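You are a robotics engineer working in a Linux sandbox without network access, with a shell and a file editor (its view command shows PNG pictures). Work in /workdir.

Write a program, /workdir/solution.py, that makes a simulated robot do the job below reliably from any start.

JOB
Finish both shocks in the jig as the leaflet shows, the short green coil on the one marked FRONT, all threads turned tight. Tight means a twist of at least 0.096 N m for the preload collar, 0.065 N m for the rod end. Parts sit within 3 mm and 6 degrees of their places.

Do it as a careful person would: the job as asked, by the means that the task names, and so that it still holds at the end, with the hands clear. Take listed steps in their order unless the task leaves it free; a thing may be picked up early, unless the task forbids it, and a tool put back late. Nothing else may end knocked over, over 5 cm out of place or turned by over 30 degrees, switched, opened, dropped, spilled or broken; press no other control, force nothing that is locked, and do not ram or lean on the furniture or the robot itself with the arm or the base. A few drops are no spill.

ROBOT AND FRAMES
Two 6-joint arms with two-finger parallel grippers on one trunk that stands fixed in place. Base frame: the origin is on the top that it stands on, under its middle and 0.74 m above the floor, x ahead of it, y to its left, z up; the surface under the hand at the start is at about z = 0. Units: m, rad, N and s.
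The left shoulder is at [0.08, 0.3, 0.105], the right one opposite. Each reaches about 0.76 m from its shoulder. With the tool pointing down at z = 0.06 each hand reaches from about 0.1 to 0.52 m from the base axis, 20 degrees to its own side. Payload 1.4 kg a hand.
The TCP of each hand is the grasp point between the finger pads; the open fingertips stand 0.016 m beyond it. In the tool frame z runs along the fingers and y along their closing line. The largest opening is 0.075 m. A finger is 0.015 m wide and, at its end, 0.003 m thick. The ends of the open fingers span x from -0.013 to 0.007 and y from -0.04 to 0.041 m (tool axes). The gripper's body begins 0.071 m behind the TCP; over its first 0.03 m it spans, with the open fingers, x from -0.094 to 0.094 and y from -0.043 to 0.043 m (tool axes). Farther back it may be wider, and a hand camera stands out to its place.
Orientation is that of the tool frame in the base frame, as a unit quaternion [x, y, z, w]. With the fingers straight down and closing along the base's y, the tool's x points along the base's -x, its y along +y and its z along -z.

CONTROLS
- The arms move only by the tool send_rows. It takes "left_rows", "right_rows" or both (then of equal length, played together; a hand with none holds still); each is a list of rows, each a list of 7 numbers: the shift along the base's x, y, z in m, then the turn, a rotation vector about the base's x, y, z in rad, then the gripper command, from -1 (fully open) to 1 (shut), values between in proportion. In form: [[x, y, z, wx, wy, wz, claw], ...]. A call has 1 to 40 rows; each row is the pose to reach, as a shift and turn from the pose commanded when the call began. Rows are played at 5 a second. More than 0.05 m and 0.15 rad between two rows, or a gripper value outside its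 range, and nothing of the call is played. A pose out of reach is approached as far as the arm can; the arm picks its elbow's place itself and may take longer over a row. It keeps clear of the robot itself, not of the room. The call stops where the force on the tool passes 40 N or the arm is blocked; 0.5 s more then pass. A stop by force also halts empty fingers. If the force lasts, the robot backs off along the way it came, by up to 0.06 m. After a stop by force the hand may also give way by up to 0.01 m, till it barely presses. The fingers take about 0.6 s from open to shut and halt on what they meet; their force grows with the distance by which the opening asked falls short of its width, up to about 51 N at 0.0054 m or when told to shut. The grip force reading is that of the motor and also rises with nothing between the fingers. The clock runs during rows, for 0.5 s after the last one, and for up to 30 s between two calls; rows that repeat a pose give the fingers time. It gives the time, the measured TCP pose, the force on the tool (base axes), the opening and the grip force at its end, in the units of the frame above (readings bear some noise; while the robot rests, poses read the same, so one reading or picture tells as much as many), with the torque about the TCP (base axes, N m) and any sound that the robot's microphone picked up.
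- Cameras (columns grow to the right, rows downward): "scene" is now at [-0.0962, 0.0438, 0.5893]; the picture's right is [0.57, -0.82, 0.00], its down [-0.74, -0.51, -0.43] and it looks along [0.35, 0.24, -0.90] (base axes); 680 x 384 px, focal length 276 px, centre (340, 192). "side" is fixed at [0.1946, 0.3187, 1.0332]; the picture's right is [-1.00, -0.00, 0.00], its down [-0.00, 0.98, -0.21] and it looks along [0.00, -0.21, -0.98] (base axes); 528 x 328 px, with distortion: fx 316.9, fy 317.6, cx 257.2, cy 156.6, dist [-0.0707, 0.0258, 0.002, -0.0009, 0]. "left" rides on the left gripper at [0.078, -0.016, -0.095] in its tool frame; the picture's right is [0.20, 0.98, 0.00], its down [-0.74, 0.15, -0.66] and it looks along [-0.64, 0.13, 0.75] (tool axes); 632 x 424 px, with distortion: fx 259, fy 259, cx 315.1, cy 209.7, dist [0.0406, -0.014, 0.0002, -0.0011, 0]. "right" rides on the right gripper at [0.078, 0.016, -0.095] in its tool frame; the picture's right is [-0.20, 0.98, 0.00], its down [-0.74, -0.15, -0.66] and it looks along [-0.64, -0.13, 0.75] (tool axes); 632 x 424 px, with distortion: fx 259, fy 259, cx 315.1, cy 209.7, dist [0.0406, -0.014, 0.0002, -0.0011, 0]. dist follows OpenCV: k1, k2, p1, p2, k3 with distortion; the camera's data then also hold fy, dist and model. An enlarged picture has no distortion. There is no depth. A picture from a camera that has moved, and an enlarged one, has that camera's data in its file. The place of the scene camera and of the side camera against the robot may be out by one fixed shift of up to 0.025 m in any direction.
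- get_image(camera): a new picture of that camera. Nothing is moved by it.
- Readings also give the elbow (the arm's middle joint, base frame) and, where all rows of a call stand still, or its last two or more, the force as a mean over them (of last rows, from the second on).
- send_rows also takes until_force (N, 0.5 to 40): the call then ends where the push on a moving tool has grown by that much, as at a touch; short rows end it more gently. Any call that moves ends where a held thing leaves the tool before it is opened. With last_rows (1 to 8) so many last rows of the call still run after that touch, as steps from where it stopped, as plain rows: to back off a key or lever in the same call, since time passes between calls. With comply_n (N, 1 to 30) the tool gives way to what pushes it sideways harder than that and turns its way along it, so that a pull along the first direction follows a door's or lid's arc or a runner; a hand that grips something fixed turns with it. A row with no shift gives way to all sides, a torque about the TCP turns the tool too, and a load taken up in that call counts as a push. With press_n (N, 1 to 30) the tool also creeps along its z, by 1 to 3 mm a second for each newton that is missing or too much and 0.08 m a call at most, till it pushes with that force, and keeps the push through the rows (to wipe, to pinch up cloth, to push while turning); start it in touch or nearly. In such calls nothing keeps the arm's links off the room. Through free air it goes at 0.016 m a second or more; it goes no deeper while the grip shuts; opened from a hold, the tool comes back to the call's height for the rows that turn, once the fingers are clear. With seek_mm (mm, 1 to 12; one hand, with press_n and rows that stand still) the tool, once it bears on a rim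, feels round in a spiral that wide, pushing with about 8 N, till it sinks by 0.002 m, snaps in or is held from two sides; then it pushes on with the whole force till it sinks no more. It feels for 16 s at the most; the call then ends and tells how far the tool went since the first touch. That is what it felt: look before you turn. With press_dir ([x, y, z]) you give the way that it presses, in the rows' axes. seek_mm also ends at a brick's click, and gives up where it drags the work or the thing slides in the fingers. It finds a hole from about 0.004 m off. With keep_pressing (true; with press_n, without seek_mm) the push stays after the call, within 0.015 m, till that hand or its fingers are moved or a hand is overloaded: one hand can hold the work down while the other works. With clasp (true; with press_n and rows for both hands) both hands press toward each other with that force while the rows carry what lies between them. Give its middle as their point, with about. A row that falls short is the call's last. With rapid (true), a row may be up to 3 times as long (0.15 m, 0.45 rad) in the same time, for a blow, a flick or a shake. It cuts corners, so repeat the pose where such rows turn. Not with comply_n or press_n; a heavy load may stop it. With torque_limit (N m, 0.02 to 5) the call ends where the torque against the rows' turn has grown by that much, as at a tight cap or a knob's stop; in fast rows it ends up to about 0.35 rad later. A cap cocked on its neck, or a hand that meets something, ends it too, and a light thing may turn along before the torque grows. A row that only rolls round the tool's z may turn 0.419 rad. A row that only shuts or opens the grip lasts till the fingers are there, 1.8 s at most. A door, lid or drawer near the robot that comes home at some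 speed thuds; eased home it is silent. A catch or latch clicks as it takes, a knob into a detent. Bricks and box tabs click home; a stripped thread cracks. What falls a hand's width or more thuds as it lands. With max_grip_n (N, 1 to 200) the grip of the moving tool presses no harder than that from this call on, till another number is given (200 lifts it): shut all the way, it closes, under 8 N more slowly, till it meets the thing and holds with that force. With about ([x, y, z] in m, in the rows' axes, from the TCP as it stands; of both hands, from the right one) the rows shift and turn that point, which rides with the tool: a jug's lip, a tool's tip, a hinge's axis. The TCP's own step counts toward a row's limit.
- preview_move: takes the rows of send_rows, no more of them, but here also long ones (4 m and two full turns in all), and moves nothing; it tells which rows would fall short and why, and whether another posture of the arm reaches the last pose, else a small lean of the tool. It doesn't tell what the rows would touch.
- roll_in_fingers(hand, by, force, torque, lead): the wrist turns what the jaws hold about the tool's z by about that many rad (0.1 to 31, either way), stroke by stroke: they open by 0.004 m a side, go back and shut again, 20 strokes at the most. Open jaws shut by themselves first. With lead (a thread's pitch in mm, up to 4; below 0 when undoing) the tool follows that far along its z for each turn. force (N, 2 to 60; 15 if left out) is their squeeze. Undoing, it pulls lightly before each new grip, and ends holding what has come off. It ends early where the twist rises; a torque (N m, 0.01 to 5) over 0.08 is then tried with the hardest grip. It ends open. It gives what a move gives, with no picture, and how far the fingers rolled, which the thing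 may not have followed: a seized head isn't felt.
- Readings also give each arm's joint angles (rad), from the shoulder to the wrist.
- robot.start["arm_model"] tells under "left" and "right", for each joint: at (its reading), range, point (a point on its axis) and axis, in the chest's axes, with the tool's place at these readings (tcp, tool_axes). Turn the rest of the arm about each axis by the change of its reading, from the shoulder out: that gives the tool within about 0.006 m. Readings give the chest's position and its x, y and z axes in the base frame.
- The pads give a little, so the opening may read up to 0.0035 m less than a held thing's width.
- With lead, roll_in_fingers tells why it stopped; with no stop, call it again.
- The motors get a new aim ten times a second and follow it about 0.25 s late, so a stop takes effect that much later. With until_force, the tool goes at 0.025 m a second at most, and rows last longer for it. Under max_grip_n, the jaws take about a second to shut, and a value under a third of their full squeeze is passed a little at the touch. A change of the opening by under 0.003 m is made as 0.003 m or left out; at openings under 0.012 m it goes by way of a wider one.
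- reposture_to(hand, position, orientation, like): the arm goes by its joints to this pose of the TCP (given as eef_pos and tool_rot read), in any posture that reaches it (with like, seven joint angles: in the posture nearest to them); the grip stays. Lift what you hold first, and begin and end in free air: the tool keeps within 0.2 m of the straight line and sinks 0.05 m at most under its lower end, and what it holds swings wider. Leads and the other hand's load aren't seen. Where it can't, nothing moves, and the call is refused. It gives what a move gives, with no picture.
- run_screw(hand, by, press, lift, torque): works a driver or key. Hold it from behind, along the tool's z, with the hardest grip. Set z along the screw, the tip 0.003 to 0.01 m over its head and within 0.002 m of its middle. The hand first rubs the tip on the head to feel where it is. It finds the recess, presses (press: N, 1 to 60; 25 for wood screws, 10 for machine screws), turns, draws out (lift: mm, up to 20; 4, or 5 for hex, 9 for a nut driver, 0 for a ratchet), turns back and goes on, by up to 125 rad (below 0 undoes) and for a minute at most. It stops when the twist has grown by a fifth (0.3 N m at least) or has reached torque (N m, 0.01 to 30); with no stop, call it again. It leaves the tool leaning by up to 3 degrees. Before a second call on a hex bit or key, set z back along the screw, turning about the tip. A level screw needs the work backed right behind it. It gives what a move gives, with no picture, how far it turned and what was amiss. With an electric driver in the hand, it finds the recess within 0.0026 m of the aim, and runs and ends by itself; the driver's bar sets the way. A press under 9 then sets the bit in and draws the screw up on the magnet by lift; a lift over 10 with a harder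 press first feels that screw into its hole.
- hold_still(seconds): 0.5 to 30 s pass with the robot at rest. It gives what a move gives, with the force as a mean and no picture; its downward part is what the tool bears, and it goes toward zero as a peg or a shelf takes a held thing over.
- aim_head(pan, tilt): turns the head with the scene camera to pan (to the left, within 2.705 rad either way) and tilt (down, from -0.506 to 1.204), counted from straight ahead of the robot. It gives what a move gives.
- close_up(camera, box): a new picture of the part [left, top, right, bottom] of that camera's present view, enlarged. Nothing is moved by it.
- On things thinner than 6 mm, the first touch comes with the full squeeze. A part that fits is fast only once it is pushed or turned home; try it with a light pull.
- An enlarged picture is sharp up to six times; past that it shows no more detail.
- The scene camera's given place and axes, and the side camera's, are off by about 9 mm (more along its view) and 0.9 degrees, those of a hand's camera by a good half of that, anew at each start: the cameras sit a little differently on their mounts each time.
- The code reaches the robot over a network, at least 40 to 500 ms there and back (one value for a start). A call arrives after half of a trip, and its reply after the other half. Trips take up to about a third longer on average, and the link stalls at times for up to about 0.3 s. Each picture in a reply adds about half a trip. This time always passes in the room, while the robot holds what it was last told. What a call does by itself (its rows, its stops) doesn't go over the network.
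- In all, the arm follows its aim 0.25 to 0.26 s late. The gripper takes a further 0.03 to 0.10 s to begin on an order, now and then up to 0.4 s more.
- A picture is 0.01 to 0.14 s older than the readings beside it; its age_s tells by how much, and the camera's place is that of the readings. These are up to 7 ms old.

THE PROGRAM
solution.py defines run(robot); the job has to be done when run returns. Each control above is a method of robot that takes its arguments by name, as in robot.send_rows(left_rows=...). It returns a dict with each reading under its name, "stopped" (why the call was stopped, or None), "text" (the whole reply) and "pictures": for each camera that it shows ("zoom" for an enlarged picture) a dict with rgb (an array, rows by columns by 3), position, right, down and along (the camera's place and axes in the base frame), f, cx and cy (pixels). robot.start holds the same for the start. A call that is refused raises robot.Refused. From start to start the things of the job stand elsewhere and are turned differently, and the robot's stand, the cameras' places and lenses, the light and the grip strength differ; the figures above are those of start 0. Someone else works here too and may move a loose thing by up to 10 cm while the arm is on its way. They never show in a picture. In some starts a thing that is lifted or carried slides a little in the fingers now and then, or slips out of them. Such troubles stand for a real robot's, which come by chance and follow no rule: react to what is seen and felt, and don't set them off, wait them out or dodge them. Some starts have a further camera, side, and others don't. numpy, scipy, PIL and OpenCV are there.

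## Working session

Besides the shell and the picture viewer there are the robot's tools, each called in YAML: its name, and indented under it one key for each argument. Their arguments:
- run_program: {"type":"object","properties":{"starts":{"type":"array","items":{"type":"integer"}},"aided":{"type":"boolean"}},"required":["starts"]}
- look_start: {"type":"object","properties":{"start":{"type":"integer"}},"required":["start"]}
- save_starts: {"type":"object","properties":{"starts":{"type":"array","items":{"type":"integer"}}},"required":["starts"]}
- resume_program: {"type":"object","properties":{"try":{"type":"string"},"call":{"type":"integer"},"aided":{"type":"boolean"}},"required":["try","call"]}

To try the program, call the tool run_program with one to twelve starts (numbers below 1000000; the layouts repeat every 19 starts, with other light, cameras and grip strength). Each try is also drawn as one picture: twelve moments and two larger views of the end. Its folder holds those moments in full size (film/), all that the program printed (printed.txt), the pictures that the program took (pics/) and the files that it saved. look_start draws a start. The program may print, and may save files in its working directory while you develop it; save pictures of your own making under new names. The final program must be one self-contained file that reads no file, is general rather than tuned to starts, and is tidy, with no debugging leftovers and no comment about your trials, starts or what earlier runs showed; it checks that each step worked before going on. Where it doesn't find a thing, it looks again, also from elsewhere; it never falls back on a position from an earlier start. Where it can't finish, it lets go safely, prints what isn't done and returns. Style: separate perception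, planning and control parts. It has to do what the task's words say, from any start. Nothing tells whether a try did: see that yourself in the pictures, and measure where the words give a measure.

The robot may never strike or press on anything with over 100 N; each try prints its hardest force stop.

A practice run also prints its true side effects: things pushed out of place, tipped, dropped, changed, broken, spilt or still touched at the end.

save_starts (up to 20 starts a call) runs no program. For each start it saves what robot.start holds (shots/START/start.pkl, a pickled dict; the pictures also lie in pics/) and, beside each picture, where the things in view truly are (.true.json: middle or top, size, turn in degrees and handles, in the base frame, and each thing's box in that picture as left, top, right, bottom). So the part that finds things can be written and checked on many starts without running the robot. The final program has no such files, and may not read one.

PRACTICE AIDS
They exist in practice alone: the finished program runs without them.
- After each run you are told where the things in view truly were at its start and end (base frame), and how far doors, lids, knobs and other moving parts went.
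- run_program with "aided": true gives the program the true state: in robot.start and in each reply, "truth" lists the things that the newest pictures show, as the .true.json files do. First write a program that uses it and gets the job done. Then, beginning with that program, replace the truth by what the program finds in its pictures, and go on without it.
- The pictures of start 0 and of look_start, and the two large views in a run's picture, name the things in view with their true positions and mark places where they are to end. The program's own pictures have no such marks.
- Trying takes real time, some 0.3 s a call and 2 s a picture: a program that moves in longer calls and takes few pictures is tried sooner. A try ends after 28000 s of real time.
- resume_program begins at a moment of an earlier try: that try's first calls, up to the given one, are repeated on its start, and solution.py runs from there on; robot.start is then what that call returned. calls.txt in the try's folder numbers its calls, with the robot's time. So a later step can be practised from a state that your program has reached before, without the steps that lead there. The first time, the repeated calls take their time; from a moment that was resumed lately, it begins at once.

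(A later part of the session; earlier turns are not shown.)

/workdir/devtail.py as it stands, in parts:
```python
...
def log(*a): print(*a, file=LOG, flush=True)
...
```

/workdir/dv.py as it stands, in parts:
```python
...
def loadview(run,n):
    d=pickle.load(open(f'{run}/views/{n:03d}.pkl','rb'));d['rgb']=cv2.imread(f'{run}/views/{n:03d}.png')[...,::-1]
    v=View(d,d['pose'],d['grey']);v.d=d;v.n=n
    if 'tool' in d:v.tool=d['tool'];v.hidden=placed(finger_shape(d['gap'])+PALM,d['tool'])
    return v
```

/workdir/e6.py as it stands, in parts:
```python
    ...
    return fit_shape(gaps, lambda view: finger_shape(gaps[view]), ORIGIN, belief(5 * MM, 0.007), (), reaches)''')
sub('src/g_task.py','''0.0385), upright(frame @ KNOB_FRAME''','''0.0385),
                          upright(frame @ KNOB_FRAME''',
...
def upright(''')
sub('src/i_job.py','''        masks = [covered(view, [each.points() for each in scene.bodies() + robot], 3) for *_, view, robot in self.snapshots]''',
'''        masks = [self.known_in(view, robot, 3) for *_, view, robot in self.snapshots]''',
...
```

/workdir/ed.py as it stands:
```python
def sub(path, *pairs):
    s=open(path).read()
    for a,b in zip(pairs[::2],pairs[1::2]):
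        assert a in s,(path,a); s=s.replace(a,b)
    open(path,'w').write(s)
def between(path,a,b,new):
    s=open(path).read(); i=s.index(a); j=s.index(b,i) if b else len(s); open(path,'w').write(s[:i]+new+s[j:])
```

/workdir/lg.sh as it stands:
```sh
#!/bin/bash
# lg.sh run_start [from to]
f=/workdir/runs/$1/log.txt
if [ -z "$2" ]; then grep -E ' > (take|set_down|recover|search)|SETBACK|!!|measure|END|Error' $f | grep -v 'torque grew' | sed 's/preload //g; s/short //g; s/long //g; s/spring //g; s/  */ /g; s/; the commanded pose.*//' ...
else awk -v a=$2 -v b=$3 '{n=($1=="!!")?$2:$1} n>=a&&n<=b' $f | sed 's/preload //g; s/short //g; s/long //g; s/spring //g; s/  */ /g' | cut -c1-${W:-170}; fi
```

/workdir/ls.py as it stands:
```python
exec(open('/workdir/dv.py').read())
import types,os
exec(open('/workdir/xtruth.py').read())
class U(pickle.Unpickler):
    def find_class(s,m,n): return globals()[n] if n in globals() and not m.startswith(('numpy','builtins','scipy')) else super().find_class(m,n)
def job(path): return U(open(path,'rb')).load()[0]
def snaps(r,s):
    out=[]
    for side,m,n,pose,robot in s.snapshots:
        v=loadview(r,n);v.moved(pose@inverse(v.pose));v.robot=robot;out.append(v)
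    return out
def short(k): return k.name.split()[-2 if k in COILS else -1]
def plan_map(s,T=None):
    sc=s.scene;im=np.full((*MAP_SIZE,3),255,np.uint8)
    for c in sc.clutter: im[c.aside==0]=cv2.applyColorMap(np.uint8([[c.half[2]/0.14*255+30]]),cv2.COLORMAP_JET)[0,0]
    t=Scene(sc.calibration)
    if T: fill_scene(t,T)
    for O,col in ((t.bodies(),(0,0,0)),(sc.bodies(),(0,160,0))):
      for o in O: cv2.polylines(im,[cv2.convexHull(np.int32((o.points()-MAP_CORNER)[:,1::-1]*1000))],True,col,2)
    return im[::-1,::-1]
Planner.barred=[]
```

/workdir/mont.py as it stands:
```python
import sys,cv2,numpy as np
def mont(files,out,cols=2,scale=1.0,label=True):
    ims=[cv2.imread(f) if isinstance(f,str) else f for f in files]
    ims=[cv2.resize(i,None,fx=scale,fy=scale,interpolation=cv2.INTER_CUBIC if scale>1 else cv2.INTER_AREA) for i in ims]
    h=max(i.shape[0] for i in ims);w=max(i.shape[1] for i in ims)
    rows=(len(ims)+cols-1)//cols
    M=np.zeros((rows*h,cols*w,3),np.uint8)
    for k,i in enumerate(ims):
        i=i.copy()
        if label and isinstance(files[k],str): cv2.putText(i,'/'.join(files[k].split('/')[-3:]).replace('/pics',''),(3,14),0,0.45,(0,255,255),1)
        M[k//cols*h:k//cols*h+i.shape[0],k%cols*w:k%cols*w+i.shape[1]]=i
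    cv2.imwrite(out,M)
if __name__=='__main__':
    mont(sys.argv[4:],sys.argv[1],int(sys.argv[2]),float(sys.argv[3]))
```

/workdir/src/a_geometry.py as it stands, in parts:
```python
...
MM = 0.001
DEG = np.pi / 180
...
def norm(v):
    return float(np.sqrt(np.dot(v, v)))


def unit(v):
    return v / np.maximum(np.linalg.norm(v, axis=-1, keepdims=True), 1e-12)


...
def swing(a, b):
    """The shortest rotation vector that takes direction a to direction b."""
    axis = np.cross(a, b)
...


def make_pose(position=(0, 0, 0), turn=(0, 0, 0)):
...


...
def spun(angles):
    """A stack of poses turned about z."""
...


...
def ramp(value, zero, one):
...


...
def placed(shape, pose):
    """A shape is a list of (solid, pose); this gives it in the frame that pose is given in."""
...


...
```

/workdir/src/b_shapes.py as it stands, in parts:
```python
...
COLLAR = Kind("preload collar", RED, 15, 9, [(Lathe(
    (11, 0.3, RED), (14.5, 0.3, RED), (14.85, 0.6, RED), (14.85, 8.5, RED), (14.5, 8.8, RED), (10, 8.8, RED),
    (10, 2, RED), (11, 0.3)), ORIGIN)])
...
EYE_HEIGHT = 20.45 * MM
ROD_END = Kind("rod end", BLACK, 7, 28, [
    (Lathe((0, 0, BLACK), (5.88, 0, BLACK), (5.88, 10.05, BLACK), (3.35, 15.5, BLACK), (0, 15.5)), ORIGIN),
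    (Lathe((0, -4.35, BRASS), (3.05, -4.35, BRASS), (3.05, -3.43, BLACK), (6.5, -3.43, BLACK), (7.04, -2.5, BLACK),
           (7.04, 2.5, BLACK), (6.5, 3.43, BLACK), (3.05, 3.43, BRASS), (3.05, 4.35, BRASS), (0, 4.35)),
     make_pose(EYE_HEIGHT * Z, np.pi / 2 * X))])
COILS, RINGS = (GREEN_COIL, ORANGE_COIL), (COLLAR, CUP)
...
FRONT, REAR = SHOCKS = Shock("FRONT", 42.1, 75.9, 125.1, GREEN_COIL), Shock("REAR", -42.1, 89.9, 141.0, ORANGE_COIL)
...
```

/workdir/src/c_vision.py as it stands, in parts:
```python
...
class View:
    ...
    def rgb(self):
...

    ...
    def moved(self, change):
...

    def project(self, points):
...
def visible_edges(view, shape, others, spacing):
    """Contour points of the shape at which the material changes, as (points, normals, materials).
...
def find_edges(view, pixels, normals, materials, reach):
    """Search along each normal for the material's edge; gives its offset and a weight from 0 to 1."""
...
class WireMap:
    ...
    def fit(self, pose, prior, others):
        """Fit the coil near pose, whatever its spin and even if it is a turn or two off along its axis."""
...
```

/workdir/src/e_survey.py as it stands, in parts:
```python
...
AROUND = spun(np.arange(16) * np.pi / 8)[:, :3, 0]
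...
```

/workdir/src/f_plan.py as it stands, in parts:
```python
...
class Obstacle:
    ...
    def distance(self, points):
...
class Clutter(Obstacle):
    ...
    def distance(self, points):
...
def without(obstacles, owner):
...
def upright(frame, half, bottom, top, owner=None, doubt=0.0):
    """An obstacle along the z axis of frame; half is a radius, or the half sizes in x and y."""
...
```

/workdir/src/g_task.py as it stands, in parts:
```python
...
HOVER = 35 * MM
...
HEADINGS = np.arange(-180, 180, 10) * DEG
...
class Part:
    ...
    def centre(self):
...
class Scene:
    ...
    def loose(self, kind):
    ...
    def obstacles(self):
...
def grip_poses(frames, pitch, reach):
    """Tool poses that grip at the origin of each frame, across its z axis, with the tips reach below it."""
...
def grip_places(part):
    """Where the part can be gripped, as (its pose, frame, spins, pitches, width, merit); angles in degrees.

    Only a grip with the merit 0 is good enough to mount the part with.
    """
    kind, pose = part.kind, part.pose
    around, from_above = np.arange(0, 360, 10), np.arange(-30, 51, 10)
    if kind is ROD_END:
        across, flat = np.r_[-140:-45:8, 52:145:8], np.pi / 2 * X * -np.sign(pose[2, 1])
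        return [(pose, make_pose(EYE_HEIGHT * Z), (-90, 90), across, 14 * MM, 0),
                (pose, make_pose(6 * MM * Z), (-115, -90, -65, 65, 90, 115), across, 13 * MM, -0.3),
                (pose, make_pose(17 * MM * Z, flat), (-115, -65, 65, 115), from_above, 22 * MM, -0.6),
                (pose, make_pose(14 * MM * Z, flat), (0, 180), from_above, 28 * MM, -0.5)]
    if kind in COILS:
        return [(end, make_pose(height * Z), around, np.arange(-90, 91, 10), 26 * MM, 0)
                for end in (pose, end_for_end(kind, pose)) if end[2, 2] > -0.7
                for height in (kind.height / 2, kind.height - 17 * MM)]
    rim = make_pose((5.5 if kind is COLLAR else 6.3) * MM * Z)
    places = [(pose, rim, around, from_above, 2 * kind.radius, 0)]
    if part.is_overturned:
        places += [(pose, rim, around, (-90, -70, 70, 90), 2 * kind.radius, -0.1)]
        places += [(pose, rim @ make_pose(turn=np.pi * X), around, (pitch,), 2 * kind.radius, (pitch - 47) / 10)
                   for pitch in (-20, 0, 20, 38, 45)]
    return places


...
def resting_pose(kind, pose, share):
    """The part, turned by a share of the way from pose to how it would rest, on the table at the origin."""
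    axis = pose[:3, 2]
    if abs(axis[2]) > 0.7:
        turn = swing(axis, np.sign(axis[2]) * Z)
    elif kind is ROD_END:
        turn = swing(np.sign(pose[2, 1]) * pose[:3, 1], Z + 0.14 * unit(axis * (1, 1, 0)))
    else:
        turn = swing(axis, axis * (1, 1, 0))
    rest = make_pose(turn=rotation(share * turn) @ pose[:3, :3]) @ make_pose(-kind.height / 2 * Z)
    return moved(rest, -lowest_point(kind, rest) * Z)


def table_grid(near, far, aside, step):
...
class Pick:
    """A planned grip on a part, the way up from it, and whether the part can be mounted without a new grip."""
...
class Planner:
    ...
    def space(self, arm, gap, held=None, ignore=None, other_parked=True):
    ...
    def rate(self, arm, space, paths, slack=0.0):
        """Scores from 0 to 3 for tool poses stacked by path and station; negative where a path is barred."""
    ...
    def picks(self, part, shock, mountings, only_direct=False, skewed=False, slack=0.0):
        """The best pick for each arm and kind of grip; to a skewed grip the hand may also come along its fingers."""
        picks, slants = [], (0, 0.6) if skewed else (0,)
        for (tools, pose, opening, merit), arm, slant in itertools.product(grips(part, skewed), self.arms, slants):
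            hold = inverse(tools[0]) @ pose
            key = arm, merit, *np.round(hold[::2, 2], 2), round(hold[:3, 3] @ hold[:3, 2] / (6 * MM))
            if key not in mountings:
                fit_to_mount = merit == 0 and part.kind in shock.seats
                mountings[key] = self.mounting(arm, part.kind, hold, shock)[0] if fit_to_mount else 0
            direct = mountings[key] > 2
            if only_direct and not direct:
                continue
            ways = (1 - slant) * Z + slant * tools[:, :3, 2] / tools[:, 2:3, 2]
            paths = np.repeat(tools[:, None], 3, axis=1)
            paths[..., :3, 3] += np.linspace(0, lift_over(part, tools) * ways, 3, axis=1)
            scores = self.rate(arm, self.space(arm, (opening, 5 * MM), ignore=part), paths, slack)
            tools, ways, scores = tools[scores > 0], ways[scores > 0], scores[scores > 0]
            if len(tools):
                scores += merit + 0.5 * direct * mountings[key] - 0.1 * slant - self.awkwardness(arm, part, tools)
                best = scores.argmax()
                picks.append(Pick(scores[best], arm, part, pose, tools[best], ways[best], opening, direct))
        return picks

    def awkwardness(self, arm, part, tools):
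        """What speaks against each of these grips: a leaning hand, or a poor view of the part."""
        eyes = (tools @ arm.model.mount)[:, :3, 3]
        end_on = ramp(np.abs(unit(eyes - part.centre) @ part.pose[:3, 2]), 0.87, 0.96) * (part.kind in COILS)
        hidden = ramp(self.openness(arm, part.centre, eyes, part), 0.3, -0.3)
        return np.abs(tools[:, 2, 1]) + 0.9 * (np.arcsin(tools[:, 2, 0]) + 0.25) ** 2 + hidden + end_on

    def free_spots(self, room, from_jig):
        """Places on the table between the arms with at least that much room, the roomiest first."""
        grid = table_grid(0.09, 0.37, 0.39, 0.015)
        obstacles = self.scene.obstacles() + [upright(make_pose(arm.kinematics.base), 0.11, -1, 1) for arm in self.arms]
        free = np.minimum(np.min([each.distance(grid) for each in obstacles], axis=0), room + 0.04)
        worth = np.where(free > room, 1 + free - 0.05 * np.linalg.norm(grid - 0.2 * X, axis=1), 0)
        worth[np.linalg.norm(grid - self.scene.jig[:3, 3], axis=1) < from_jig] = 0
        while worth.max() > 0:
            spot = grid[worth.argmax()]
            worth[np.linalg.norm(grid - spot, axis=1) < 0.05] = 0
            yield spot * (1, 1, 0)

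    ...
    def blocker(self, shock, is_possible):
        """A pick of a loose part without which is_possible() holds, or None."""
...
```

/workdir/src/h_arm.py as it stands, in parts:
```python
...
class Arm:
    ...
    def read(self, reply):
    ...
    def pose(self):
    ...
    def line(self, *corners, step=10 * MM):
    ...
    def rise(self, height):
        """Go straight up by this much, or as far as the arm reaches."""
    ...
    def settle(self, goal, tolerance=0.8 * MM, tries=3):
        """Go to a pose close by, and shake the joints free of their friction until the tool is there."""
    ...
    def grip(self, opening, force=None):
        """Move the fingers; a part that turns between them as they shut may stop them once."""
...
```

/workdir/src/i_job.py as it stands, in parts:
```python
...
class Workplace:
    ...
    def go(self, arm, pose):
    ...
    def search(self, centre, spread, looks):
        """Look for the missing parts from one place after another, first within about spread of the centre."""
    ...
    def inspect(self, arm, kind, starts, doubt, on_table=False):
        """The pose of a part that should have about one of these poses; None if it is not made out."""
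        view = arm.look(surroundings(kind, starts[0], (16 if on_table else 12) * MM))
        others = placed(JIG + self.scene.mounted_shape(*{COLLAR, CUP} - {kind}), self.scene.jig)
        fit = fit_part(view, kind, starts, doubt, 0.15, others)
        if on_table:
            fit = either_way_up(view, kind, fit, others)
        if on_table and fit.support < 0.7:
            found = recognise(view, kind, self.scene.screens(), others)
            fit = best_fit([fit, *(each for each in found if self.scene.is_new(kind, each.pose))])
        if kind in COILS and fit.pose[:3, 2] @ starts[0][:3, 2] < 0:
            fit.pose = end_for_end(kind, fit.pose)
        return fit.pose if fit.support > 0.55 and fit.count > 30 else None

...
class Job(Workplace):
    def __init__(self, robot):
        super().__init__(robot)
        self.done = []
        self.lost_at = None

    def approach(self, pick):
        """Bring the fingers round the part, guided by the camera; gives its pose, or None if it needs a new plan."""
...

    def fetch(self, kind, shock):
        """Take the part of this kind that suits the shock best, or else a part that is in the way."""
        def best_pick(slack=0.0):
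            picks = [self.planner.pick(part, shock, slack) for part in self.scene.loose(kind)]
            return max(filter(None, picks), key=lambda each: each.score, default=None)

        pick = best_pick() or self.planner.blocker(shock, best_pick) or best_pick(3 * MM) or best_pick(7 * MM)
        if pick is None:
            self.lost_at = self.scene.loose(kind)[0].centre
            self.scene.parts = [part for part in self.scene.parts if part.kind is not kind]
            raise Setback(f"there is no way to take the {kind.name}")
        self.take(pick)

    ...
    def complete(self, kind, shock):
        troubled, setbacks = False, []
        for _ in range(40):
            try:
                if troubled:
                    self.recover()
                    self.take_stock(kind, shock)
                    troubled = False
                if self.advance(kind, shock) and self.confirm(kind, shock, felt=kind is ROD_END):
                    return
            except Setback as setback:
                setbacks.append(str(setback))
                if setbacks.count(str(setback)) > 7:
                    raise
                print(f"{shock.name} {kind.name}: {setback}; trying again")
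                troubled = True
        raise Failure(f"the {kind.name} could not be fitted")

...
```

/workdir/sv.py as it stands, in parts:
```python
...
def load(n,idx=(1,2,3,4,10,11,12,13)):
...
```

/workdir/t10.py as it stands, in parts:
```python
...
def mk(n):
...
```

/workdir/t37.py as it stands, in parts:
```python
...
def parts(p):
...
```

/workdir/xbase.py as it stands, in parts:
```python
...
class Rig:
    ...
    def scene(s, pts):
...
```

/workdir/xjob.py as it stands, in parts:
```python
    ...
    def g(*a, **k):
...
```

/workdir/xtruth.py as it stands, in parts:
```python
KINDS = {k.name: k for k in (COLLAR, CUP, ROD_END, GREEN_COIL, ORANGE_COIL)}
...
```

View /workdir/v/a.png

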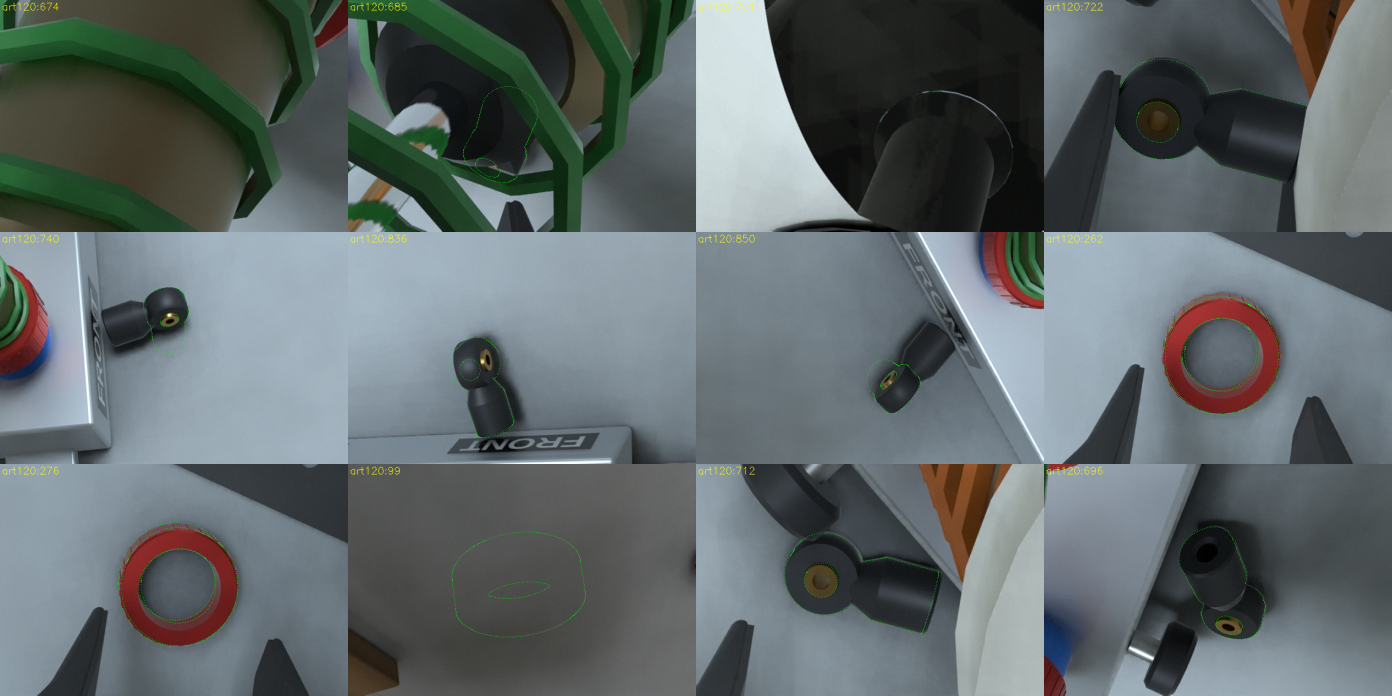

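```bash
cd /workdir; W=150 ./lg.sh 039_start120 256 295 | grep -E 'fit_part|take'; cat src/c_vision.py
```

```text
 256 fit_part collar -> Fit(0.60,68,<[318.6 48.9 31.9] z[-0.01 0.03 1. ]>)
 256 > take Pick(left collar<[135.1 232.6 0.3] z[ 0. -0.01 1. ]> 0.42 th-19 w36 False) t=464
 260 fit_part collar -> Fit(0.61,137,<[136.4 231.4 -0.8] z[-0.09 -0.04 0.99]>)
 260 fit_part collar -> Fit(0.61,138,<[136.3 231.3 -0.6] z[-0.08 -0.02 1. ]>)
 262 fit_part collar -> Fit(0.49,118,<[137.4 231.6 -2.6] z[-0.11 -0.03 0.99]>)
 262 fit_part collar -> Fit(0.48,120,<[137.5 232.4 -3.4] z[-0.13 -0.08 0.99]>)
 262 SETBACK in take: the collar is not where it was
 266 fit_part collar -> Fit(0.60,123,<[134.4 228.9 -5. ] z[0.17 0.09 0.98]>)
 270 fit_part collar -> Fit(0.73,156,<[133.2 230.6 2.8] z[ 0. -0.02 1. ]>)
 270 > take Pick(left collar<[133.2 230.6 2.8] z[ 0. -0.02 1. ]> 0.13 th-19 w36 False) t=498
 274 fit_part collar -> Fit(0.57,140,<[136.4 231.4 -1.5] z[-0.07 -0.07 0.99]>)
 274 fit_part collar -> Fit(0.59,146,<[136.2 231.4 -1.2] z[-0.06 -0.08 0.99]>)
 276 fit_part collar -> Fit(0.46,114,<[137.1 232.3 -3.5] z[-0.1 -0.11 0.99]>)
 276 fit_part collar -> Fit(0.59,136,<[135.5 230.5 0.7] z[ 0. -0.01 1. ]>)
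 276 SETBACK in take: the collar is not where it was
 281 fit_part collar -> Fit(0.79,158,<[134.1 231.6 1.7] z[ 0.01 -0.01 1. ]>)
 281 > take Pick(right collar<[134.1 231.6 1.7] z[ 0.01 -0.01 1. ]> 0.10 th-30 w36 False) t=528
 284 fit_part collar -> Fit(0.60,180,<[135. 233.4 3.3] z[-0.05 0.05 1. ]>)
 284 fit_part collar -> Fit(0.64,180,<[134.3 233.8 3.8] z[ 0.03 -0.02 1. ]>)
 286 fit_part collar -> Fit(0.64,191,<[134.6 233.1 3.4] z[-0.08 0.05 0.99]>)
 286 fit_part collar -> Fit(0.69,200,<[133.6 233.3 3.3] z[0.06 0.03 1. ]>)
 288 fit_part collar -> Fit(0.59,170,<[134.3 233.5 3.2] z[ 0.07 -0.01 1. ]>)
 288 fit_part collar -> Fit(0.57,167,<[134.3 233.4 3.2] z[0.07 0. 1. ]>)
 294 fit_part collar -> Fit(0.52,153,<[140.4 221.6 27.8] z[ 0.06 -0.03 1. ]>)
 295 fit_part collar -> Fit(0.53,155,<[140.5 221.7 27.7] z[ 0.05 -0.04 1. ]>)

# =============================================================================
# Perception: pictures, colours and fitting of known shapes to edges
# =============================================================================


class View:
    """An undistorted picture, scaled so that the table's grey is (1, 1, 1), and its camera's pose."""

    def __init__(self, picture, pose, grey):
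        self.raw, self.grey = np.ascontiguousarray(picture["rgb"]), np.float32(grey)
        self.focal = picture["f"]
        self.centre = np.array([picture["cx"], picture["cy"]]) - 0.5
        self.size = np.array(self.raw.shape[1::-1])
        self.pose = pose
        self.hidden = []

    @property
    def rgb(self):
        return self.raw / self.grey

    @property
    def eye(self):
        return self.pose[:3, 3]

    def downward(self):
        return self.rays(np.indices(self.size).T)[..., 2] < -0.35

    def moved(self, change):
        self.pose, self.hidden = change @ self.pose, placed(self.hidden, change)
        return self

    def project(self, points):
        local = (points - self.eye) @ self.pose[:3, :3]
        return self.focal * local[..., :2] / np.maximum(local[..., 2:], 1e-6) + self.centre

    def rays(self, pixels):
        flat = (np.asarray(pixels) - self.centre) / self.focal
        return unit(flat @ self.pose[:3, :2].T + self.pose[:3, 2])

    def on_level(self, pixels, height):
        rays = self.rays(pixels)
        return self.eye + rays * (height - self.eye[2]) / np.minimum(rays[..., 2:], -1e-3)

    def contains(self, pixels, border=0):
        return ((pixels >= border) & (pixels <= self.size - 1 - border)).all(-1)


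def sample(image, grid):
    return cv2.remap(image, np.float32(grid), None, cv2.INTER_LINEAR, borderMode=cv2.BORDER_REPLICATE)


PALE = (METAL, WHITE_WALL, WHITE)
HUES = {  # hue, its half width, and the saturations at which likeness is 0 and 1
    BLUE: (216, 22, 0.25, 0.7),
    RED: (0, 10, 0.3, 0.65),
    BRASS: (39, 14, 0.1, 0.35),
    GREEN: (127, 32, 0.1, 0.35),
    ORANGE: (17.5, 6.5, 0.14, 0.45),
    WOOD: (32, 7, 0.25, 0.45),
}


def likeness(material, rgb):
    """How much each colour of an image looks like the material: 0 not at all, 1 or more fully."""
    hue, saturation, value = np.moveaxis(cv2.cvtColor(np.ascontiguousarray(rgb), cv2.COLOR_RGB2HSV), -1, 0)
    if material == BLACK:
        return np.maximum(np.log(0.95 / (value + 0.03)) / 0.7 - 5 * np.maximum(saturation * value - 0.05, 0), 0)
    if material in PALE:
        return ramp(saturation, 0.45, 0.3) * ramp(value, 0.15, 0.3)
    centre, width, dull, full = HUES[material]
    off = np.abs((hue - centre + 180) % 360 - 180)
    return (ramp(off, 1.5 * width, width) * ramp(value, 0.06, 0.15)
            * np.clip((saturation - dull) / (full - dull), 0, 1.3))


def visible_edges(view, shape, others, spacing):
    """Contour points of the shape at which the material changes, as (points, normals, materials).

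    The normals lie in the picture and point away from the material that is named.
    """
    points, tangents = [], []
    for solid, pose in shape:
        own_points, own_tangents = solid.contours((view.eye - pose[:3, 3]) @ pose[:3, :3], spacing)
        points.append(transform(pose, own_points))
        tangents.append(own_tangents @ pose[:3, :3].T)
    points, tangents = np.vstack(points), np.vstack(tangents)
    inside = view.contains(view.project(points), 4)
    points, tangents = points[inside], tangents[inside]
    pixels = view.project(points)
    normals = unit(view.project(points + 0.1 * MM * tangents) - pixels) @ np.array([[0, 1], [-1, 0]])
    rays = view.rays(np.vstack([pixels + step * normals for step in (-0.3, 0.3, -2.5, 2.5)]))
    depth, kind = (a.reshape(4, -1) for a in cast(shape, view.eye, rays))
    other_depth, other_kind = (a.reshape(4, -1) for a in cast(others, view.eye, rays))
    own = depth < other_depth
    kind = np.where(own, kind, other_kind)
    distance = np.linalg.norm(points - view.eye, axis=1)
    keep = ((depth[:2].max(0) > distance - 0.7 * MM) & (other_depth.min(0) > distance - 4 * MM) & own[:2].any(0)
            & (kind[0] != kind[1]) & (kind[0] == kind[2]) & (kind[1] == kind[3]))
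    first = own[0] * kind[0] > own[1] * kind[1]
    return points[keep], np.where(first[:, None], normals, -normals)[keep], np.where(first, *kind[:2])[keep]


def find_edges(view, pixels, normals, materials, reach):
    """Search along each normal for the material's edge; gives its offset and a weight from 0 to 1."""
    steps = np.arange(-reach - 4, reach + 5)
    lines, beside = pixels[:, None] + steps[:, None] * normals[:, None], normals[:, None, ::-1] * (1, -1)
    strips = sum(sample(view.raw, lines + side * beside) / view.grey for side in (-1, 0, 1))
    strips = cv2.GaussianBlur(strips / 3, (5, 1), 0.7)
    slope = np.linalg.norm(strips[:, 2:] - strips[:, :-2], axis=2)
    before, here, after = slope[:, 2:-4], slope[:, 3:-3], slope[:, 4:-2]
    quality = np.zeros_like(here)
    for material in np.unique(materials):
        rows = materials == material
        like = likeness(material, strips[rows])
        inner, outer = (like[:, 1:-7] + like[:, 2:-6]) / 2, (like[:, 6:-2] + like[:, 7:-1]) / 2
        if material in PALE:
            sharpness = (here - 2 * slope[:, :-6])[rows] / (strips[rows, 4:-4].max(2) + 0.3)
            contrast = ramp(sharpness, 0.005, 0.04) * (0.3 if material == METAL else 1)
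        else:
            contrast = ramp(inner - outer, 0.03, 0.35) * ramp(here[rows], 0.03, 0.12)
        quality[rows] = ramp(inner, 0.2, 0.7) * contrast
    quality *= (here >= before) & (here >= after)
    strength = here ** np.where(np.isin(materials, PALE), 0.05, 0.3)[:, None]
    best = (quality * strength * np.exp(-0.8 * (steps[4:-4] / reach) ** 2)).argmax(1)
    rows = np.arange(len(best))
    before, here, after = before[rows, best], here[rows, best], after[rows, best]
    offset = best - reach + np.clip(0.5 * (after - before) / np.maximum(2 * here - before - after, 1e-6), -0.5, 0.5)
    return offset, quality[rows, best]


def edge_jacobian(view, points, normals, origin):
    """How far each point moves along its normal in the picture for a shift and a turn about origin."""
    local = (points - view.eye) @ view.pose[:3, :3]
    slope = np.c_[normals, -(normals * local[:, :2]).sum(1) / local[:, 2]] * view.focal / local[:, 2:]
    slope = slope @ view.pose[:3, :3].T
    return np.c_[slope, np.cross(points - origin, slope)]


class Fit:
    """A fitted pose, the information matrix that the pictures gave, and the share of edges found."""

    def __init__(self, pose, information, support, count):
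        self.pose, self.information, self.support, self.count = pose, information, support, count


NO_FIT = Fit(ORIGIN, np.zeros((6, 6)), 0.0, 0)


def belief(shift, turn, axes=ORIGIN[:3, :3]):
    """The information matrix of a pose that is known to these standard deviations; the turn is about the axes."""
    return block_diag(np.eye(3) / np.square(shift), axes / np.square(turn) @ axes.T)


def fit_shape(views, shape, pose, prior, others=(), reaches=(14, 8, 4, 3), expected=None):
    """Fit a shape's pose to the edges in the views.

    prior is the information matrix of the expected pose (the starting pose by default).
    shape may be a function of the view.
    """
    expected = pose if expected is None else expected
    result = NO_FIT
    for reach in reaches:
        rows = []
        for view in views:
            pixel = norm(pose[:3, 3] - view.eye) / view.focal
            solids = placed(shape(view) if callable(shape) else shape, pose)
            points, normals, materials = visible_edges(view, solids, [*others, *view.hidden], 5 * pixel)
            if len(points):
                offset, quality = find_edges(view, view.project(points), normals, materials, reach)
                rows.append(np.c_[edge_jacobian(view, points, normals, pose[:3, 3]), offset, quality, materials])
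        if sum(map(len, rows)) < 8:
            return NO_FIT
        rows = np.vstack(rows)
        jacobian, (offset, quality, materials) = rows[:, :6], rows[:, 6:].T
        step, pull = np.zeros(6), prior @ difference(expected, pose)
        for scale in np.geomspace(reach, max(0.6, reach / 8), 7):
            weight = quality / (1 + ((offset - jacobian @ step) / scale) ** 2) ** 2 / max(1.5, reach / 2) ** 2
            information = jacobian.T * weight @ jacobian
            step = np.linalg.solve(information + prior, jacobian.T @ (weight * offset) + pull)
        pose = moved(pose, step[:3], step[3:])
        close = np.abs(offset - jacobian @ step) < max(1.3, 0.16 * MM / pixel)
        found = (close & (quality > 0.25))[materials != METAL]
        result = Fit(pose, information, found.sum() / max(len(found), 1), int(found.sum()))
    return result


class WireMap:
    """For each pixel of a view, the distance and the direction to the middle of the nearest wire of a coil."""

    def __init__(self, view, coil, pixels_per_mm):
        self.view, self.coil = view, coil
        blur = max(0.9, 0.45 * pixels_per_mm)
        rgb = cv2.GaussianBlur(view.rgb, (0, 0), blur)
        colour = np.ptp(rgb, axis=2)
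        dy, dx = np.gradient(colour)
        (dyy, dxy), dxx = np.gradient(dy), np.gradient(dx, axis=1)
        across, bend = np.arctan2(-2 * dxy, dyy - dxx) / 2, np.hypot((dxx - dyy) / 2, dxy) - (dxx + dyy) / 2
        ridge = ((np.abs(dx * np.cos(across) + dy * np.sin(across)) < 0.7 * bend)
                 & (bend * blur ** 2 > 0.015 * colour) & (likeness(coil.material, rgb) > 0.4))
        distance = cv2.GaussianBlur(cv2.distanceTransform(1 - ridge.astype(np.uint8), cv2.DIST_L2, 5), (0, 0), 0.6)
        self.field = np.dstack([distance, *np.gradient(distance)[::-1]])

    def slide(self, pose, wire, prior, expected):
        """Pull the points of the wire, from this pose, onto the nearest wires in the picture."""
        view = self.view
        tolerance = max(1.0, 0.6 * MM * view.focal / norm(pose[:3, 3] - view.eye))
        expected = moved(pose, expected[:3, 3] - pose[:3, 3], swing(pose[:3, 2], expected[:3, 2]))
        for scale in tolerance * np.geomspace(5, 1, 14):
            points = transform(pose, wire)
            found = sample(self.field, view.project(points)[None])[0]
            jacobian = edge_jacobian(view, points, unit(found[:, 1:]), pose[:3, 3])
            weight = 0.1 / (1 + (found[:, 0] / scale) ** 2) ** 2
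            information = jacobian.T * weight @ jacobian
            pull = prior @ difference(expected, pose) - jacobian.T @ (weight * found[:, 0])
            pose = moved(pose, *1.3 * np.linalg.solve(information + prior, pull).reshape(2, 3))
        hits = found[:, 0] < tolerance
        return Fit(pose, information, hits.mean(), int(hits.sum()))

    def fit(self, pose, prior, others):
        """Fit the coil near pose, whatever its spin and even if it is a turn or two off along its axis."""
        view, points = self.view, transform(pose, self.coil.wire)
        depth = cast([*others, *view.hidden], view.eye, unit(points - view.eye))[0]
        wire = self.coil.wire[(depth > np.linalg.norm(points - view.eye, axis=1)) & view.contains(view.project(points))]
        if len(wire) < 40:
            return NO_FIT
        best = best_fit(self.slide(start, wire, prior, pose) for start in pose @ spun(np.arange(6) * np.pi / 3))
        for size in (1.0, 0.4):
            screws = [make_pose(turns * self.coil.lead * Z, 2 * np.pi * turns * Z)
                      for turns in size * np.array([-1.5, -1, -0.5, -0.25, 0, 0.25, 0.5, 1, 1.5])]
            best = best_fit(self.slide(best.pose @ screw, wire, prior, pose) for screw in screws)
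        return best


def best_fit(fits):
    return max(fits, key=lambda fit: fit.support * fit.count / (fit.count + 10))


def fit_part(view, kind, starts, shift, turn, others):
    """The best fit of a part from any of the starting poses, which may be off by about that shift and turn."""
    pixels_per_mm = MM * view.focal / norm(transform(starts[0], kind.height / 2 * Z) - view.eye)
    if kind in COILS:
        wires = WireMap(view, kind, pixels_per_mm)
        return best_fit(wires.fit(start, belief(shift, (turn, turn, 1), start[:3, :3]), others) for start in starts)
    reach = int(np.clip(4 * pixels_per_mm, 8, 30))
    reaches = reach, reach * 2 // 3, 8, 4, 3, 3
    return best_fit(fit_shape([view], kind.shape, start, belief(shift, turn), others, reaches) for start in starts)


def fit_fingers(views_and_gaps, mount):
    """The fit of the fingers in the tool's frame, taking the camera to sit at mount."""
    gaps = dict(views_and_gaps)
    for view in gaps:
        view.pose, view.hidden = mount, PALM
    reaches = 40, 25, 12, 6, 3, 3
    return fit_shape(gaps, lambda view: finger_shape(gaps[view]), ORIGIN, belief(5 * MM, 0.007), (), reaches)
```

```bash
cd /workdir && cat dv.py sh.py | head -80; for s in 63 82 71 89; do grep -B3 "SETBACK in take" runs/039_start$s/log.txt | grep -E "fit_part" | sed 's/  */ /g' | cut -c1-100; echo; done
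```

```text
import pickle,glob,sys,time
for f in sorted(glob.glob('/workdir/src/*.py')): exec(compile(open(f).read(),f,'exec'))
from mont import mont
np.set_printoptions(precision=2,suppress=True,linewidth=170)
SC=np.array([1000]*3+[180/np.pi]*3)
def campose(p): return make_pose(p['position'],Rotation.from_matrix(np.c_[p['right'],p['down'],p['along']]).as_matrix())
def draw(view,shape,others=(),k=1,img=None,col=(0,255,0),sp=3):
    if img is None: img=cv2.resize(np.clip(view.rgb[...,::-1]*140,0,255).astype(np.uint8),None,fx=k,fy=k,interpolation=cv2.INTER_CUBIC)
    if not len(shape): return img
    P,N,M=visible_edges(view,shape,[*others,*view.hidden],sp*norm(shape[0][1][:3,3]-view.eye)/view.focal)
    for u in (view.project(P)+0.5)*k-0.5: img[int(round(u[1])),int(round(u[0]))]=col
    return img
from scipy.spatial import cKDTree
def refine_geo(fn,G,free,groups,poses,spread,reach=3,expected=None,others=lambda k:(),damp=1.0):
    "groups: list of lists of views sharing one pose. fn(G,view)->shape"
    n=len(free);H=np.eye(n)*damp;b=np.zeros(n);res=[];back=[]
    for k,(vs,P) in enumerate(zip(groups,poses)):
        A=np.zeros((6+n,6+n));r=np.zeros(6+n)
        for v in vs:
            sp=4*norm(P[:3,3]-v.eye)/v.focal
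            pts,nr,mat=visible_edges(v,placed(fn(G,v),P),[*others(k),*v.hidden],sp)
            if len(pts)<5:continue
            u=v.project(pts);off,ql=find_edges(v,u,nr,mat,reach)
            Jg=np.zeros((len(u),n))
            for i,name in enumerate(free):
                G2=dict(G);G2[name]+=0.03;PP=[];TT=[]
                for so,po in placed(fn(G2,v),P):
                    a,t=so.contours((v.eye-po[:3,3])@po[:3,:3],sp);PP.append(transform(po,a));TT.append(t@po[:3,:3].T)
                PP=np.vstack(PP);d,j=cKDTree(PP).query(pts)
                Jg[:,i]=((v.project(PP[j])-u)*nr).sum(1)/0.03*(d<0.1*MM)
            Jf=np.c_[edge_jacobian(v,pts,nr,P[:3,3]),Jg];w=ql/(1+(off/max(0.8,reach/3))**2)**2
            A+=Jf.T*w@Jf;r+=Jf.T@(w*off);res.append(np.c_[off,ql,mat])
        pr=np.diag(1/np.square(spread));A[:6,:6]+=pr
        if expected is not None:r[:6]+=pr@difference(expected[k],P)
        S=np.linalg.solve(A[:6,:6],np.c_[A[:6,6:],r[:6]]);back.append(S)
        H+=A[6:,6:]-A[6:,:6]@S[:,:-1];b+=r[6:]-A[6:,:6]@S[:,-1]
    d=np.linalg.solve(H,b);G=dict(G)
    for i,name in enumerate(free):G[name]=round(float(G[name]+d[i]),3)
    poses=[moved(P,*(S[:,-1]-S[:,:-1]@d).reshape(2,3)) for P,S in zip(poses,back)]
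    res=np.vstack(res)
    print({int(m):(len(x),round(float(np.mean(x[:,1]>0.25)),2),round(float(np.median(x[x[:,1]>0.25,0])),2),round(float(np.median(abs(x[x[:,1]>0.25,0]))),2)) for m in np.unique(res[:,2]) for x in [res[res[:,2]==m]]})
    return G,poses
def loadview(run,n):
    d=pickle.load(open(f'{run}/views/{n:03d}.pkl','rb'));d['rgb']=cv2.imread(f'{run}/views/{n:03d}.png')[...,::-1]
    v=View(d,d['pose'],d['grey']);v.d=d;v.n=n
    if 'tool' in d:v.tool=d['tool'];v.hidden=placed(finger_shape(d['gap'])+PALM,d['tool'])
    return v
# sh.py cols scale run:n run:n ...  -> v/a.png, with the logged fit drawn
exec(open('ls.py').read())
import re
ims=[]
for a in sys.argv[3:]:
    r,ns=a.split(':');r='runs/'+r.replace('_','_start')
    for n in map(int,ns.split(',')):
        v=loadview(r,n);im=v.raw[...,::-1].copy()
        if os.path.exists(f'{r}/views/{n:03d}.fit'):
            for name,P,sup in pickle.load(open(f'{r}/views/{n:03d}.fit','rb')): im=draw(v,placed(KINDS[name].shape,P),img=im);a+=' %.2f'%sup
        cv2.putText(im,r[-6:]+':%d'%n,(3,18),0,0.6,(0,255,255),1);ims.append(im)
mont(ims,'v/a.png',int(sys.argv[1]),float(sys.argv[2]))
 709 fit_part rod end -> Fit(0.00,0,<[0. 0. 0.] z[0. 0. 1.]>)
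 719 fit_part rod end -> Fit(0.00,0,<[0. 0. 0.] z[0. 0. 1.]>)
 730 fit_part rod end -> Fit(0.00,0,<[0. 0. 0.] z[0. 0. 1.]>)
 772 fit_part rod end -> Fit(0.55,87,<[185.6 14.4 7.9] z[ 0.49 -0.85 -0.17]>)

 92 fit_part preload collar -> Fit(0.00,0,<[191.4 210.6 4.4] z[ 0. -0.01 1. ]>)
 641 fit_part rod end -> Fit(0.00,0,<[0. 0. 0.] z[0. 0. 1.]>)
 651 fit_part rod end -> Fit(0.77,23,<[347.7 -8.5 7.5] z[ 0.56 -0.81 -0.18]>)

 389 fit_part spring cup -> Fit(0.34,81,<[169.5 172.1 0.4] z[0.09 0.04 0.99]>)

 369 fit_part spring cup -> Fit(0.02,5,<[161.5 -93.8 1.4] z[-0.07 -0. 1. ]>)
 369 fit_part spring cup -> Fit(0.04,10,<[123.7 -80.3 13.4] z[ 0.99 -0.16 -0.01]>)
```

```bash
cd /workdir && cat > t44.py <<'E'
exec(open('ls.py').read())
ims=[]
for a in sys.argv[1:]:
    r,ns=a.split(':');r='runs/'+r.replace('_','_start')
    for n in map(int,ns.split(',')):
        v=loadview(r,n);name,P,sup=max(pickle.load(open(f'{r}/views/{n:03d}.fit','rb')),key=lambda f:f[2]);k=KINDS[name]
        px=norm(P[:3,3]-v.eye)/v.focal
        pts,nr,m=visible_edges(v,placed(k.shape,P),v.hidden,5*px);u=v.project(pts);off,q=find_edges(v,u,nr,m,6)
        im=cv2.resize(np.clip(v.rgb[...,::-1]*150,0,255).astype(np.uint8),None,fx=2,fy=2,interpolation=cv2.INTER_CUBIC)
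        for p,o,w,nn in zip(u,off,q,nr):
            cv2.circle(im,tuple(np.int32((p+.5)*2)),1,(0,255,0) if w>.25 else (255,0,0),-1)
            if w>.25: cv2.line(im,tuple(np.int32((p+.5)*2)),tuple(np.int32((p+o*nn+.5)*2)),(0,255,255),1)
        c=np.int32((u.min(0)+u.max(0)));c=np.clip(c,300,np.array(im.shape[1::-1])-300);ims.append(im[c[1]-300:c[1]+300,c[0]-300:c[0]+300]);print(n,sup,px*1000)
mont(ims,'v/a.png',3,0.8)
E
python3 t44.py 039_120:262,276,294; python3 - <<'E'
import re,glob,numpy as np,collections
S=collections.defaultdict(list)
for f in glob.glob('/workdir/runs/03[689]_*/log.txt'):
    L=open(f).read().split('\n')
    for i,l in enumerate(L):
        m=re.search(r'fit_part (.*) -> Fit\(([\d.]+)',l)
        if m and 'settle' in L[i-1] : S[m.group(1)].append(float(m.group(2)))
for k,v in S.items(): print(k,len(v),np.percentile(v,[3,6,10,25,50]))
E
```

```text
262 0.48559670781893005 0.15167528563996127
276 0.5862068965517241 0.14724065802382869
294 0.5204081632653061 0.11711468809545719
preload collar 205 [0.3984 0.57   0.61   0.81   0.89  ]
short green coil 111 [0.833 0.85  0.86  0.89  0.9  ]
long orange coil 113 [0.7808 0.8272 0.842  0.87   0.89  ]
spring cup 209 [0.68 0.7  0.74 0.83 0.89]
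rod end 348 [0.64 0.69 0.74 0.83 0.87]
```

View /workdir/v/a.png

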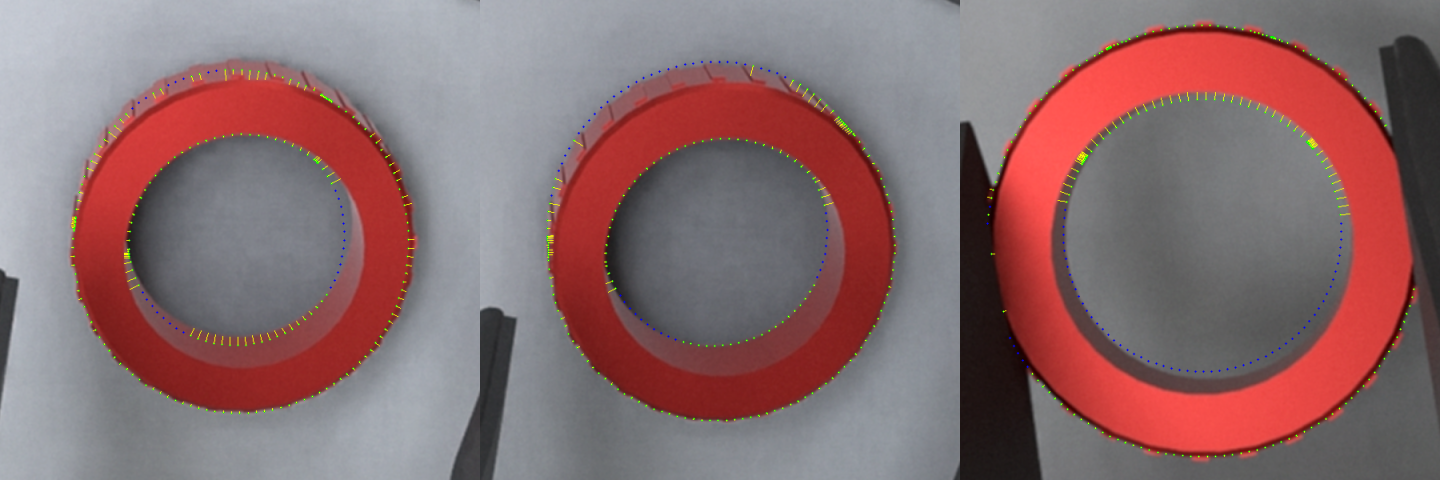

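```bash
cd /workdir && cp -r src o3 && python3 - <<'E'
exec(open('ed.py').read())
between('src/g_task.py','''        across, flat = np.r_[-140''','''    if kind in COILS:
        return [(end''','''        across = np.r_[-140:-45:8, 52:145:8]
        return [(pose, make_pose(EYE_HEIGHT * Z), (-90, 0, 90, 180), across, 14 * MM, 0),
                (pose, make_pose(6 * MM * Z), np.arange(0, 360, 22.5), across, 13 * MM, -0.3)]
''')
sub('src/g_task.py','''            scores = self.rate(arm, self.space(arm, (opening, 5 * MM), ignore=part), paths, slack)
            tools, ways, scores = tools[scores > 0], ways[scores > 0], scores[scores > 0]
            if len(tools):
                scores += merit + 0.5 * direct * mountings[key] - 0.1 * slant - self.awkwardness(arm, part, tools)
                best = scores.argmax()
                picks.append(Pick(scores[best], arm, part, pose, tools[best], ways[best], opening, direct))
        return picks
''','''            scores = self.rate(arm, self.space(arm, (opening, 5 * MM), ignore=part), paths, slack)
            paths, ways, scores = paths[scores > 0], ways[scores > 0], scores[scores > 0]
            if len(paths):
                scores += merit + 0.5 * direct * mountings[key] - 0.1 * slant - self.awkwardness(arm, part, paths)
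                best = scores.argmax()
                picks.append(Pick(scores[best], arm, part, pose, paths[best, 0], ways[best], opening, direct))
        return [pick for pick in picks if pick.score > -np.inf]
''')
between('src/g_task.py','''    def awkwardness(self''','''        worth = np.where(free > room''','''    def awkwardness(self, arm, part, paths):
        """What speaks against each of these ways up from a grip: a leaning hand, or a poor view of the part."""
        tools, eyes = paths[:, 0], (paths @ arm.model.mount)[..., :3, 3]
        end_on = ramp(np.abs(unit(eyes[:, 0] - part.centre) @ part.pose[:3, 2]), 0.87, 0.96) * (part.kind in COILS)
        openness = self.openness(arm, part.centre, np.vstack(eyes), part).reshape(len(paths), -1).min(1)
        hidden = np.where(openness > -0.1, ramp(openness, 0.3, -0.1), np.inf)
        return np.abs(tools[:, 2, 1]) + 0.9 * (np.arcsin(tools[:, 2, 0]) + 0.25) ** 2 + hidden + end_on

    def room_at(self, places, ignore=None):
        """How far places on the table are from anything, and from the ground round the arms' feet."""
        feet = [upright(make_pose(arm.kinematics.base), 0.11, -1, 1) for arm in self.arms]
        return np.min([each.distance(places) for each in without(self.scene.obstacles(), ignore) + feet], axis=0)

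    def drag(self, part):
        """An arm and the first and last tool pose for drawing the part out of a tight spot; or None."""
        places = part.centre + np.linspace(0.2, 1, 5)[:, None, None] * 50 * MM * AROUND
        worth = self.room_at(places, part).clip(max=0.04).mean(0) - 0.1 * np.linalg.norm(places[-1] - 0.2 * X, axis=1)
        frames = np.vstack([spun(HEADINGS) @ make_pose(turn=lean * DEG * X) for lean in (-30, -15, 0, 15, 30)])
        tools = np.vstack([grip_poses(frames, pitch * DEG, 0) for pitch in (-30, -15, 0, 15, 30)])
        for end in places[-1, np.argsort(-worth)[:5]]:
            stations = part.centre + HOVER * Z, *np.linspace(part.centre, end, 4), end + HOVER * Z
            paths = np.stack([make_pose(station) @ tools for station in stations], axis=1)
            scores = np.array([self.rate(arm, self.space(arm, 0, ignore=part), paths) for arm in self.arms])
            if scores.max() > 1.5:
                side, best = np.unravel_index((scores - tools[:, 2, 2]).argmax(), scores.shape)
                return self.arms[side], paths[best, 1], paths[best, -2]
        return None

    def free_spots(self, room, from_jig):
        """Places on the table between the arms with at least that much room, the roomiest first."""
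        grid = table_grid(0.09, 0.37, 0.39, 0.015)
        free = np.minimum(self.room_at(grid), room + 0.04)
''')
sub('src/g_task.py','''    elif kind is ROD_END:
        turn = swing(''','''    elif kind is ROD_END and abs(pose[2, 1]) > 0.6:
        turn = swing(''')
between('src/i_job.py','''    def fetch(self, kind, shock):''','''        if pick is None:
            self.lost_at''','''    def draw_out(self, part):
        """Draw a low part into the open, under the closed fingertips; tells whether there was room for that."""
        plan = None if part.kind in COILS or self.drags >= 3 else self.planner.drag(part)
        if plan is None:
            return False
        arm, start, end = plan
        self.drags += 1
        arm.grip(0, 10)
        self.go(arm, moved(start, HOVER * Z))
        self.scene.parts.remove(part)
        self.lost_at = (start + end)[:3, 3] / 2
        arm.settle(moved(start, 12 * MM * Z), 2 * MM, 2)
        arm.line(moved(start, -5 * MM * Z), moved(end, -5 * MM * Z), step=3 * MM)
        arm.rise(HOVER)
        return True

    def fetch(self, kind, shock):
        """Take the part of this kind that suits the shock best; or first clear the way to it, or draw it out."""
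        def best_pick(slack=0.0):
            picks = [self.planner.pick(part, shock, slack) for part in self.scene.loose(kind)]
            return max(filter(None, picks), key=lambda each: each.score, default=None)

        pick = best_pick() or self.planner.blocker(shock, best_pick)
        if (pick is None or pick.score < -0.5) and any(map(self.draw_out, self.scene.loose(kind))):
            return
        pick = pick or best_pick(3 * MM) or best_pick(7 * MM)
''')
sub('src/i_job.py','''        self.lost_at = None

    def approach''','''        self.lost_at, self.drags = None, 0

    def approach''','''        troubled, setbacks = False, []
''','''        troubled, setbacks, self.drags = False, [], 0
''','''if fit.support > 0.55 and fit.count > 30 else None''','''if fit.support > (0.45 if kind is COLLAR else 0.55) and fit.count > 30 else None''')
E
./mk.sh xtruth.py xjob.py x7.py
cat > t43.py <<'E'
import sys
a=sys.argv[1:];__name__='x'
exec(open('t10.py').read())
sc,pl,T=mk(6)
part=[p for p in sc.parts if p.kind is ROD_END][0]
base=part.pose.copy();c=part.centre.copy()
sc.mounted={s:list(s.seats)[:3] for s in SHOCKS};sc.parts=[part]
for yaw,d in ((0,0*X),(90,0*X),(180,0*X),(0,-6*MM*X+.01*Y),(0,.02*Y),(0,.04*Y)):
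    part.pose=moved(base,d,yaw*DEG*Z,c)
    p=pl.pick(part,REAR);t0=time.time();g=pl.drag(part)
    print(yaw,d,p and round(p.score,2),g and (g[0].side,g[1][:3,0],g[1][:3,2],(g[2]-g[1])[:3,3]*1000),round(time.time()-t0,1),flush=True)
E
timeout 500 python3 t43.py; python3 sh.py 4 0.55 039_63:772 039_71:389 039_120:729,744,761,796,805,824
```

```text
0 [0. 0. 0.] None ('left', array([-0.42,  0.77, -0.48]), array([-0.04, -0.55, -0.84]), array([35.36, 35.36,  0.  ])) 1.5
90 [0. 0. 0.] -1.17 ('left', array([-0.42,  0.77, -0.48]), array([-0.04, -0.55, -0.84]), array([35.36, 35.36,  0.  ])) 1.5
180 [0. 0. 0.] None ('left', array([-0.42,  0.77, -0.48]), array([-0.04, -0.55, -0.84]), array([35.36, 35.36,  0.  ])) 1.5
0 [-0.01  0.01  0.  ] None ('left', array([-0.39,  0.88, -0.25]), array([-0.15, -0.33, -0.93]), array([46.19, 19.13,  0.  ])) 1.5
0 [0.   0.02 0.  ] 2.56 ('left', array([-0.78,  0.57, -0.25]), array([ 0.04, -0.36, -0.93]), array([50.,  0.,  0.])) 1.4
0 [0.   0.04 0.  ] 2.71 ('right', array([-0.42, -0.77, -0.48]), array([-0.04,  0.55, -0.84]), array([ 35.36, -35.36,   0.  ])) 1.4
```

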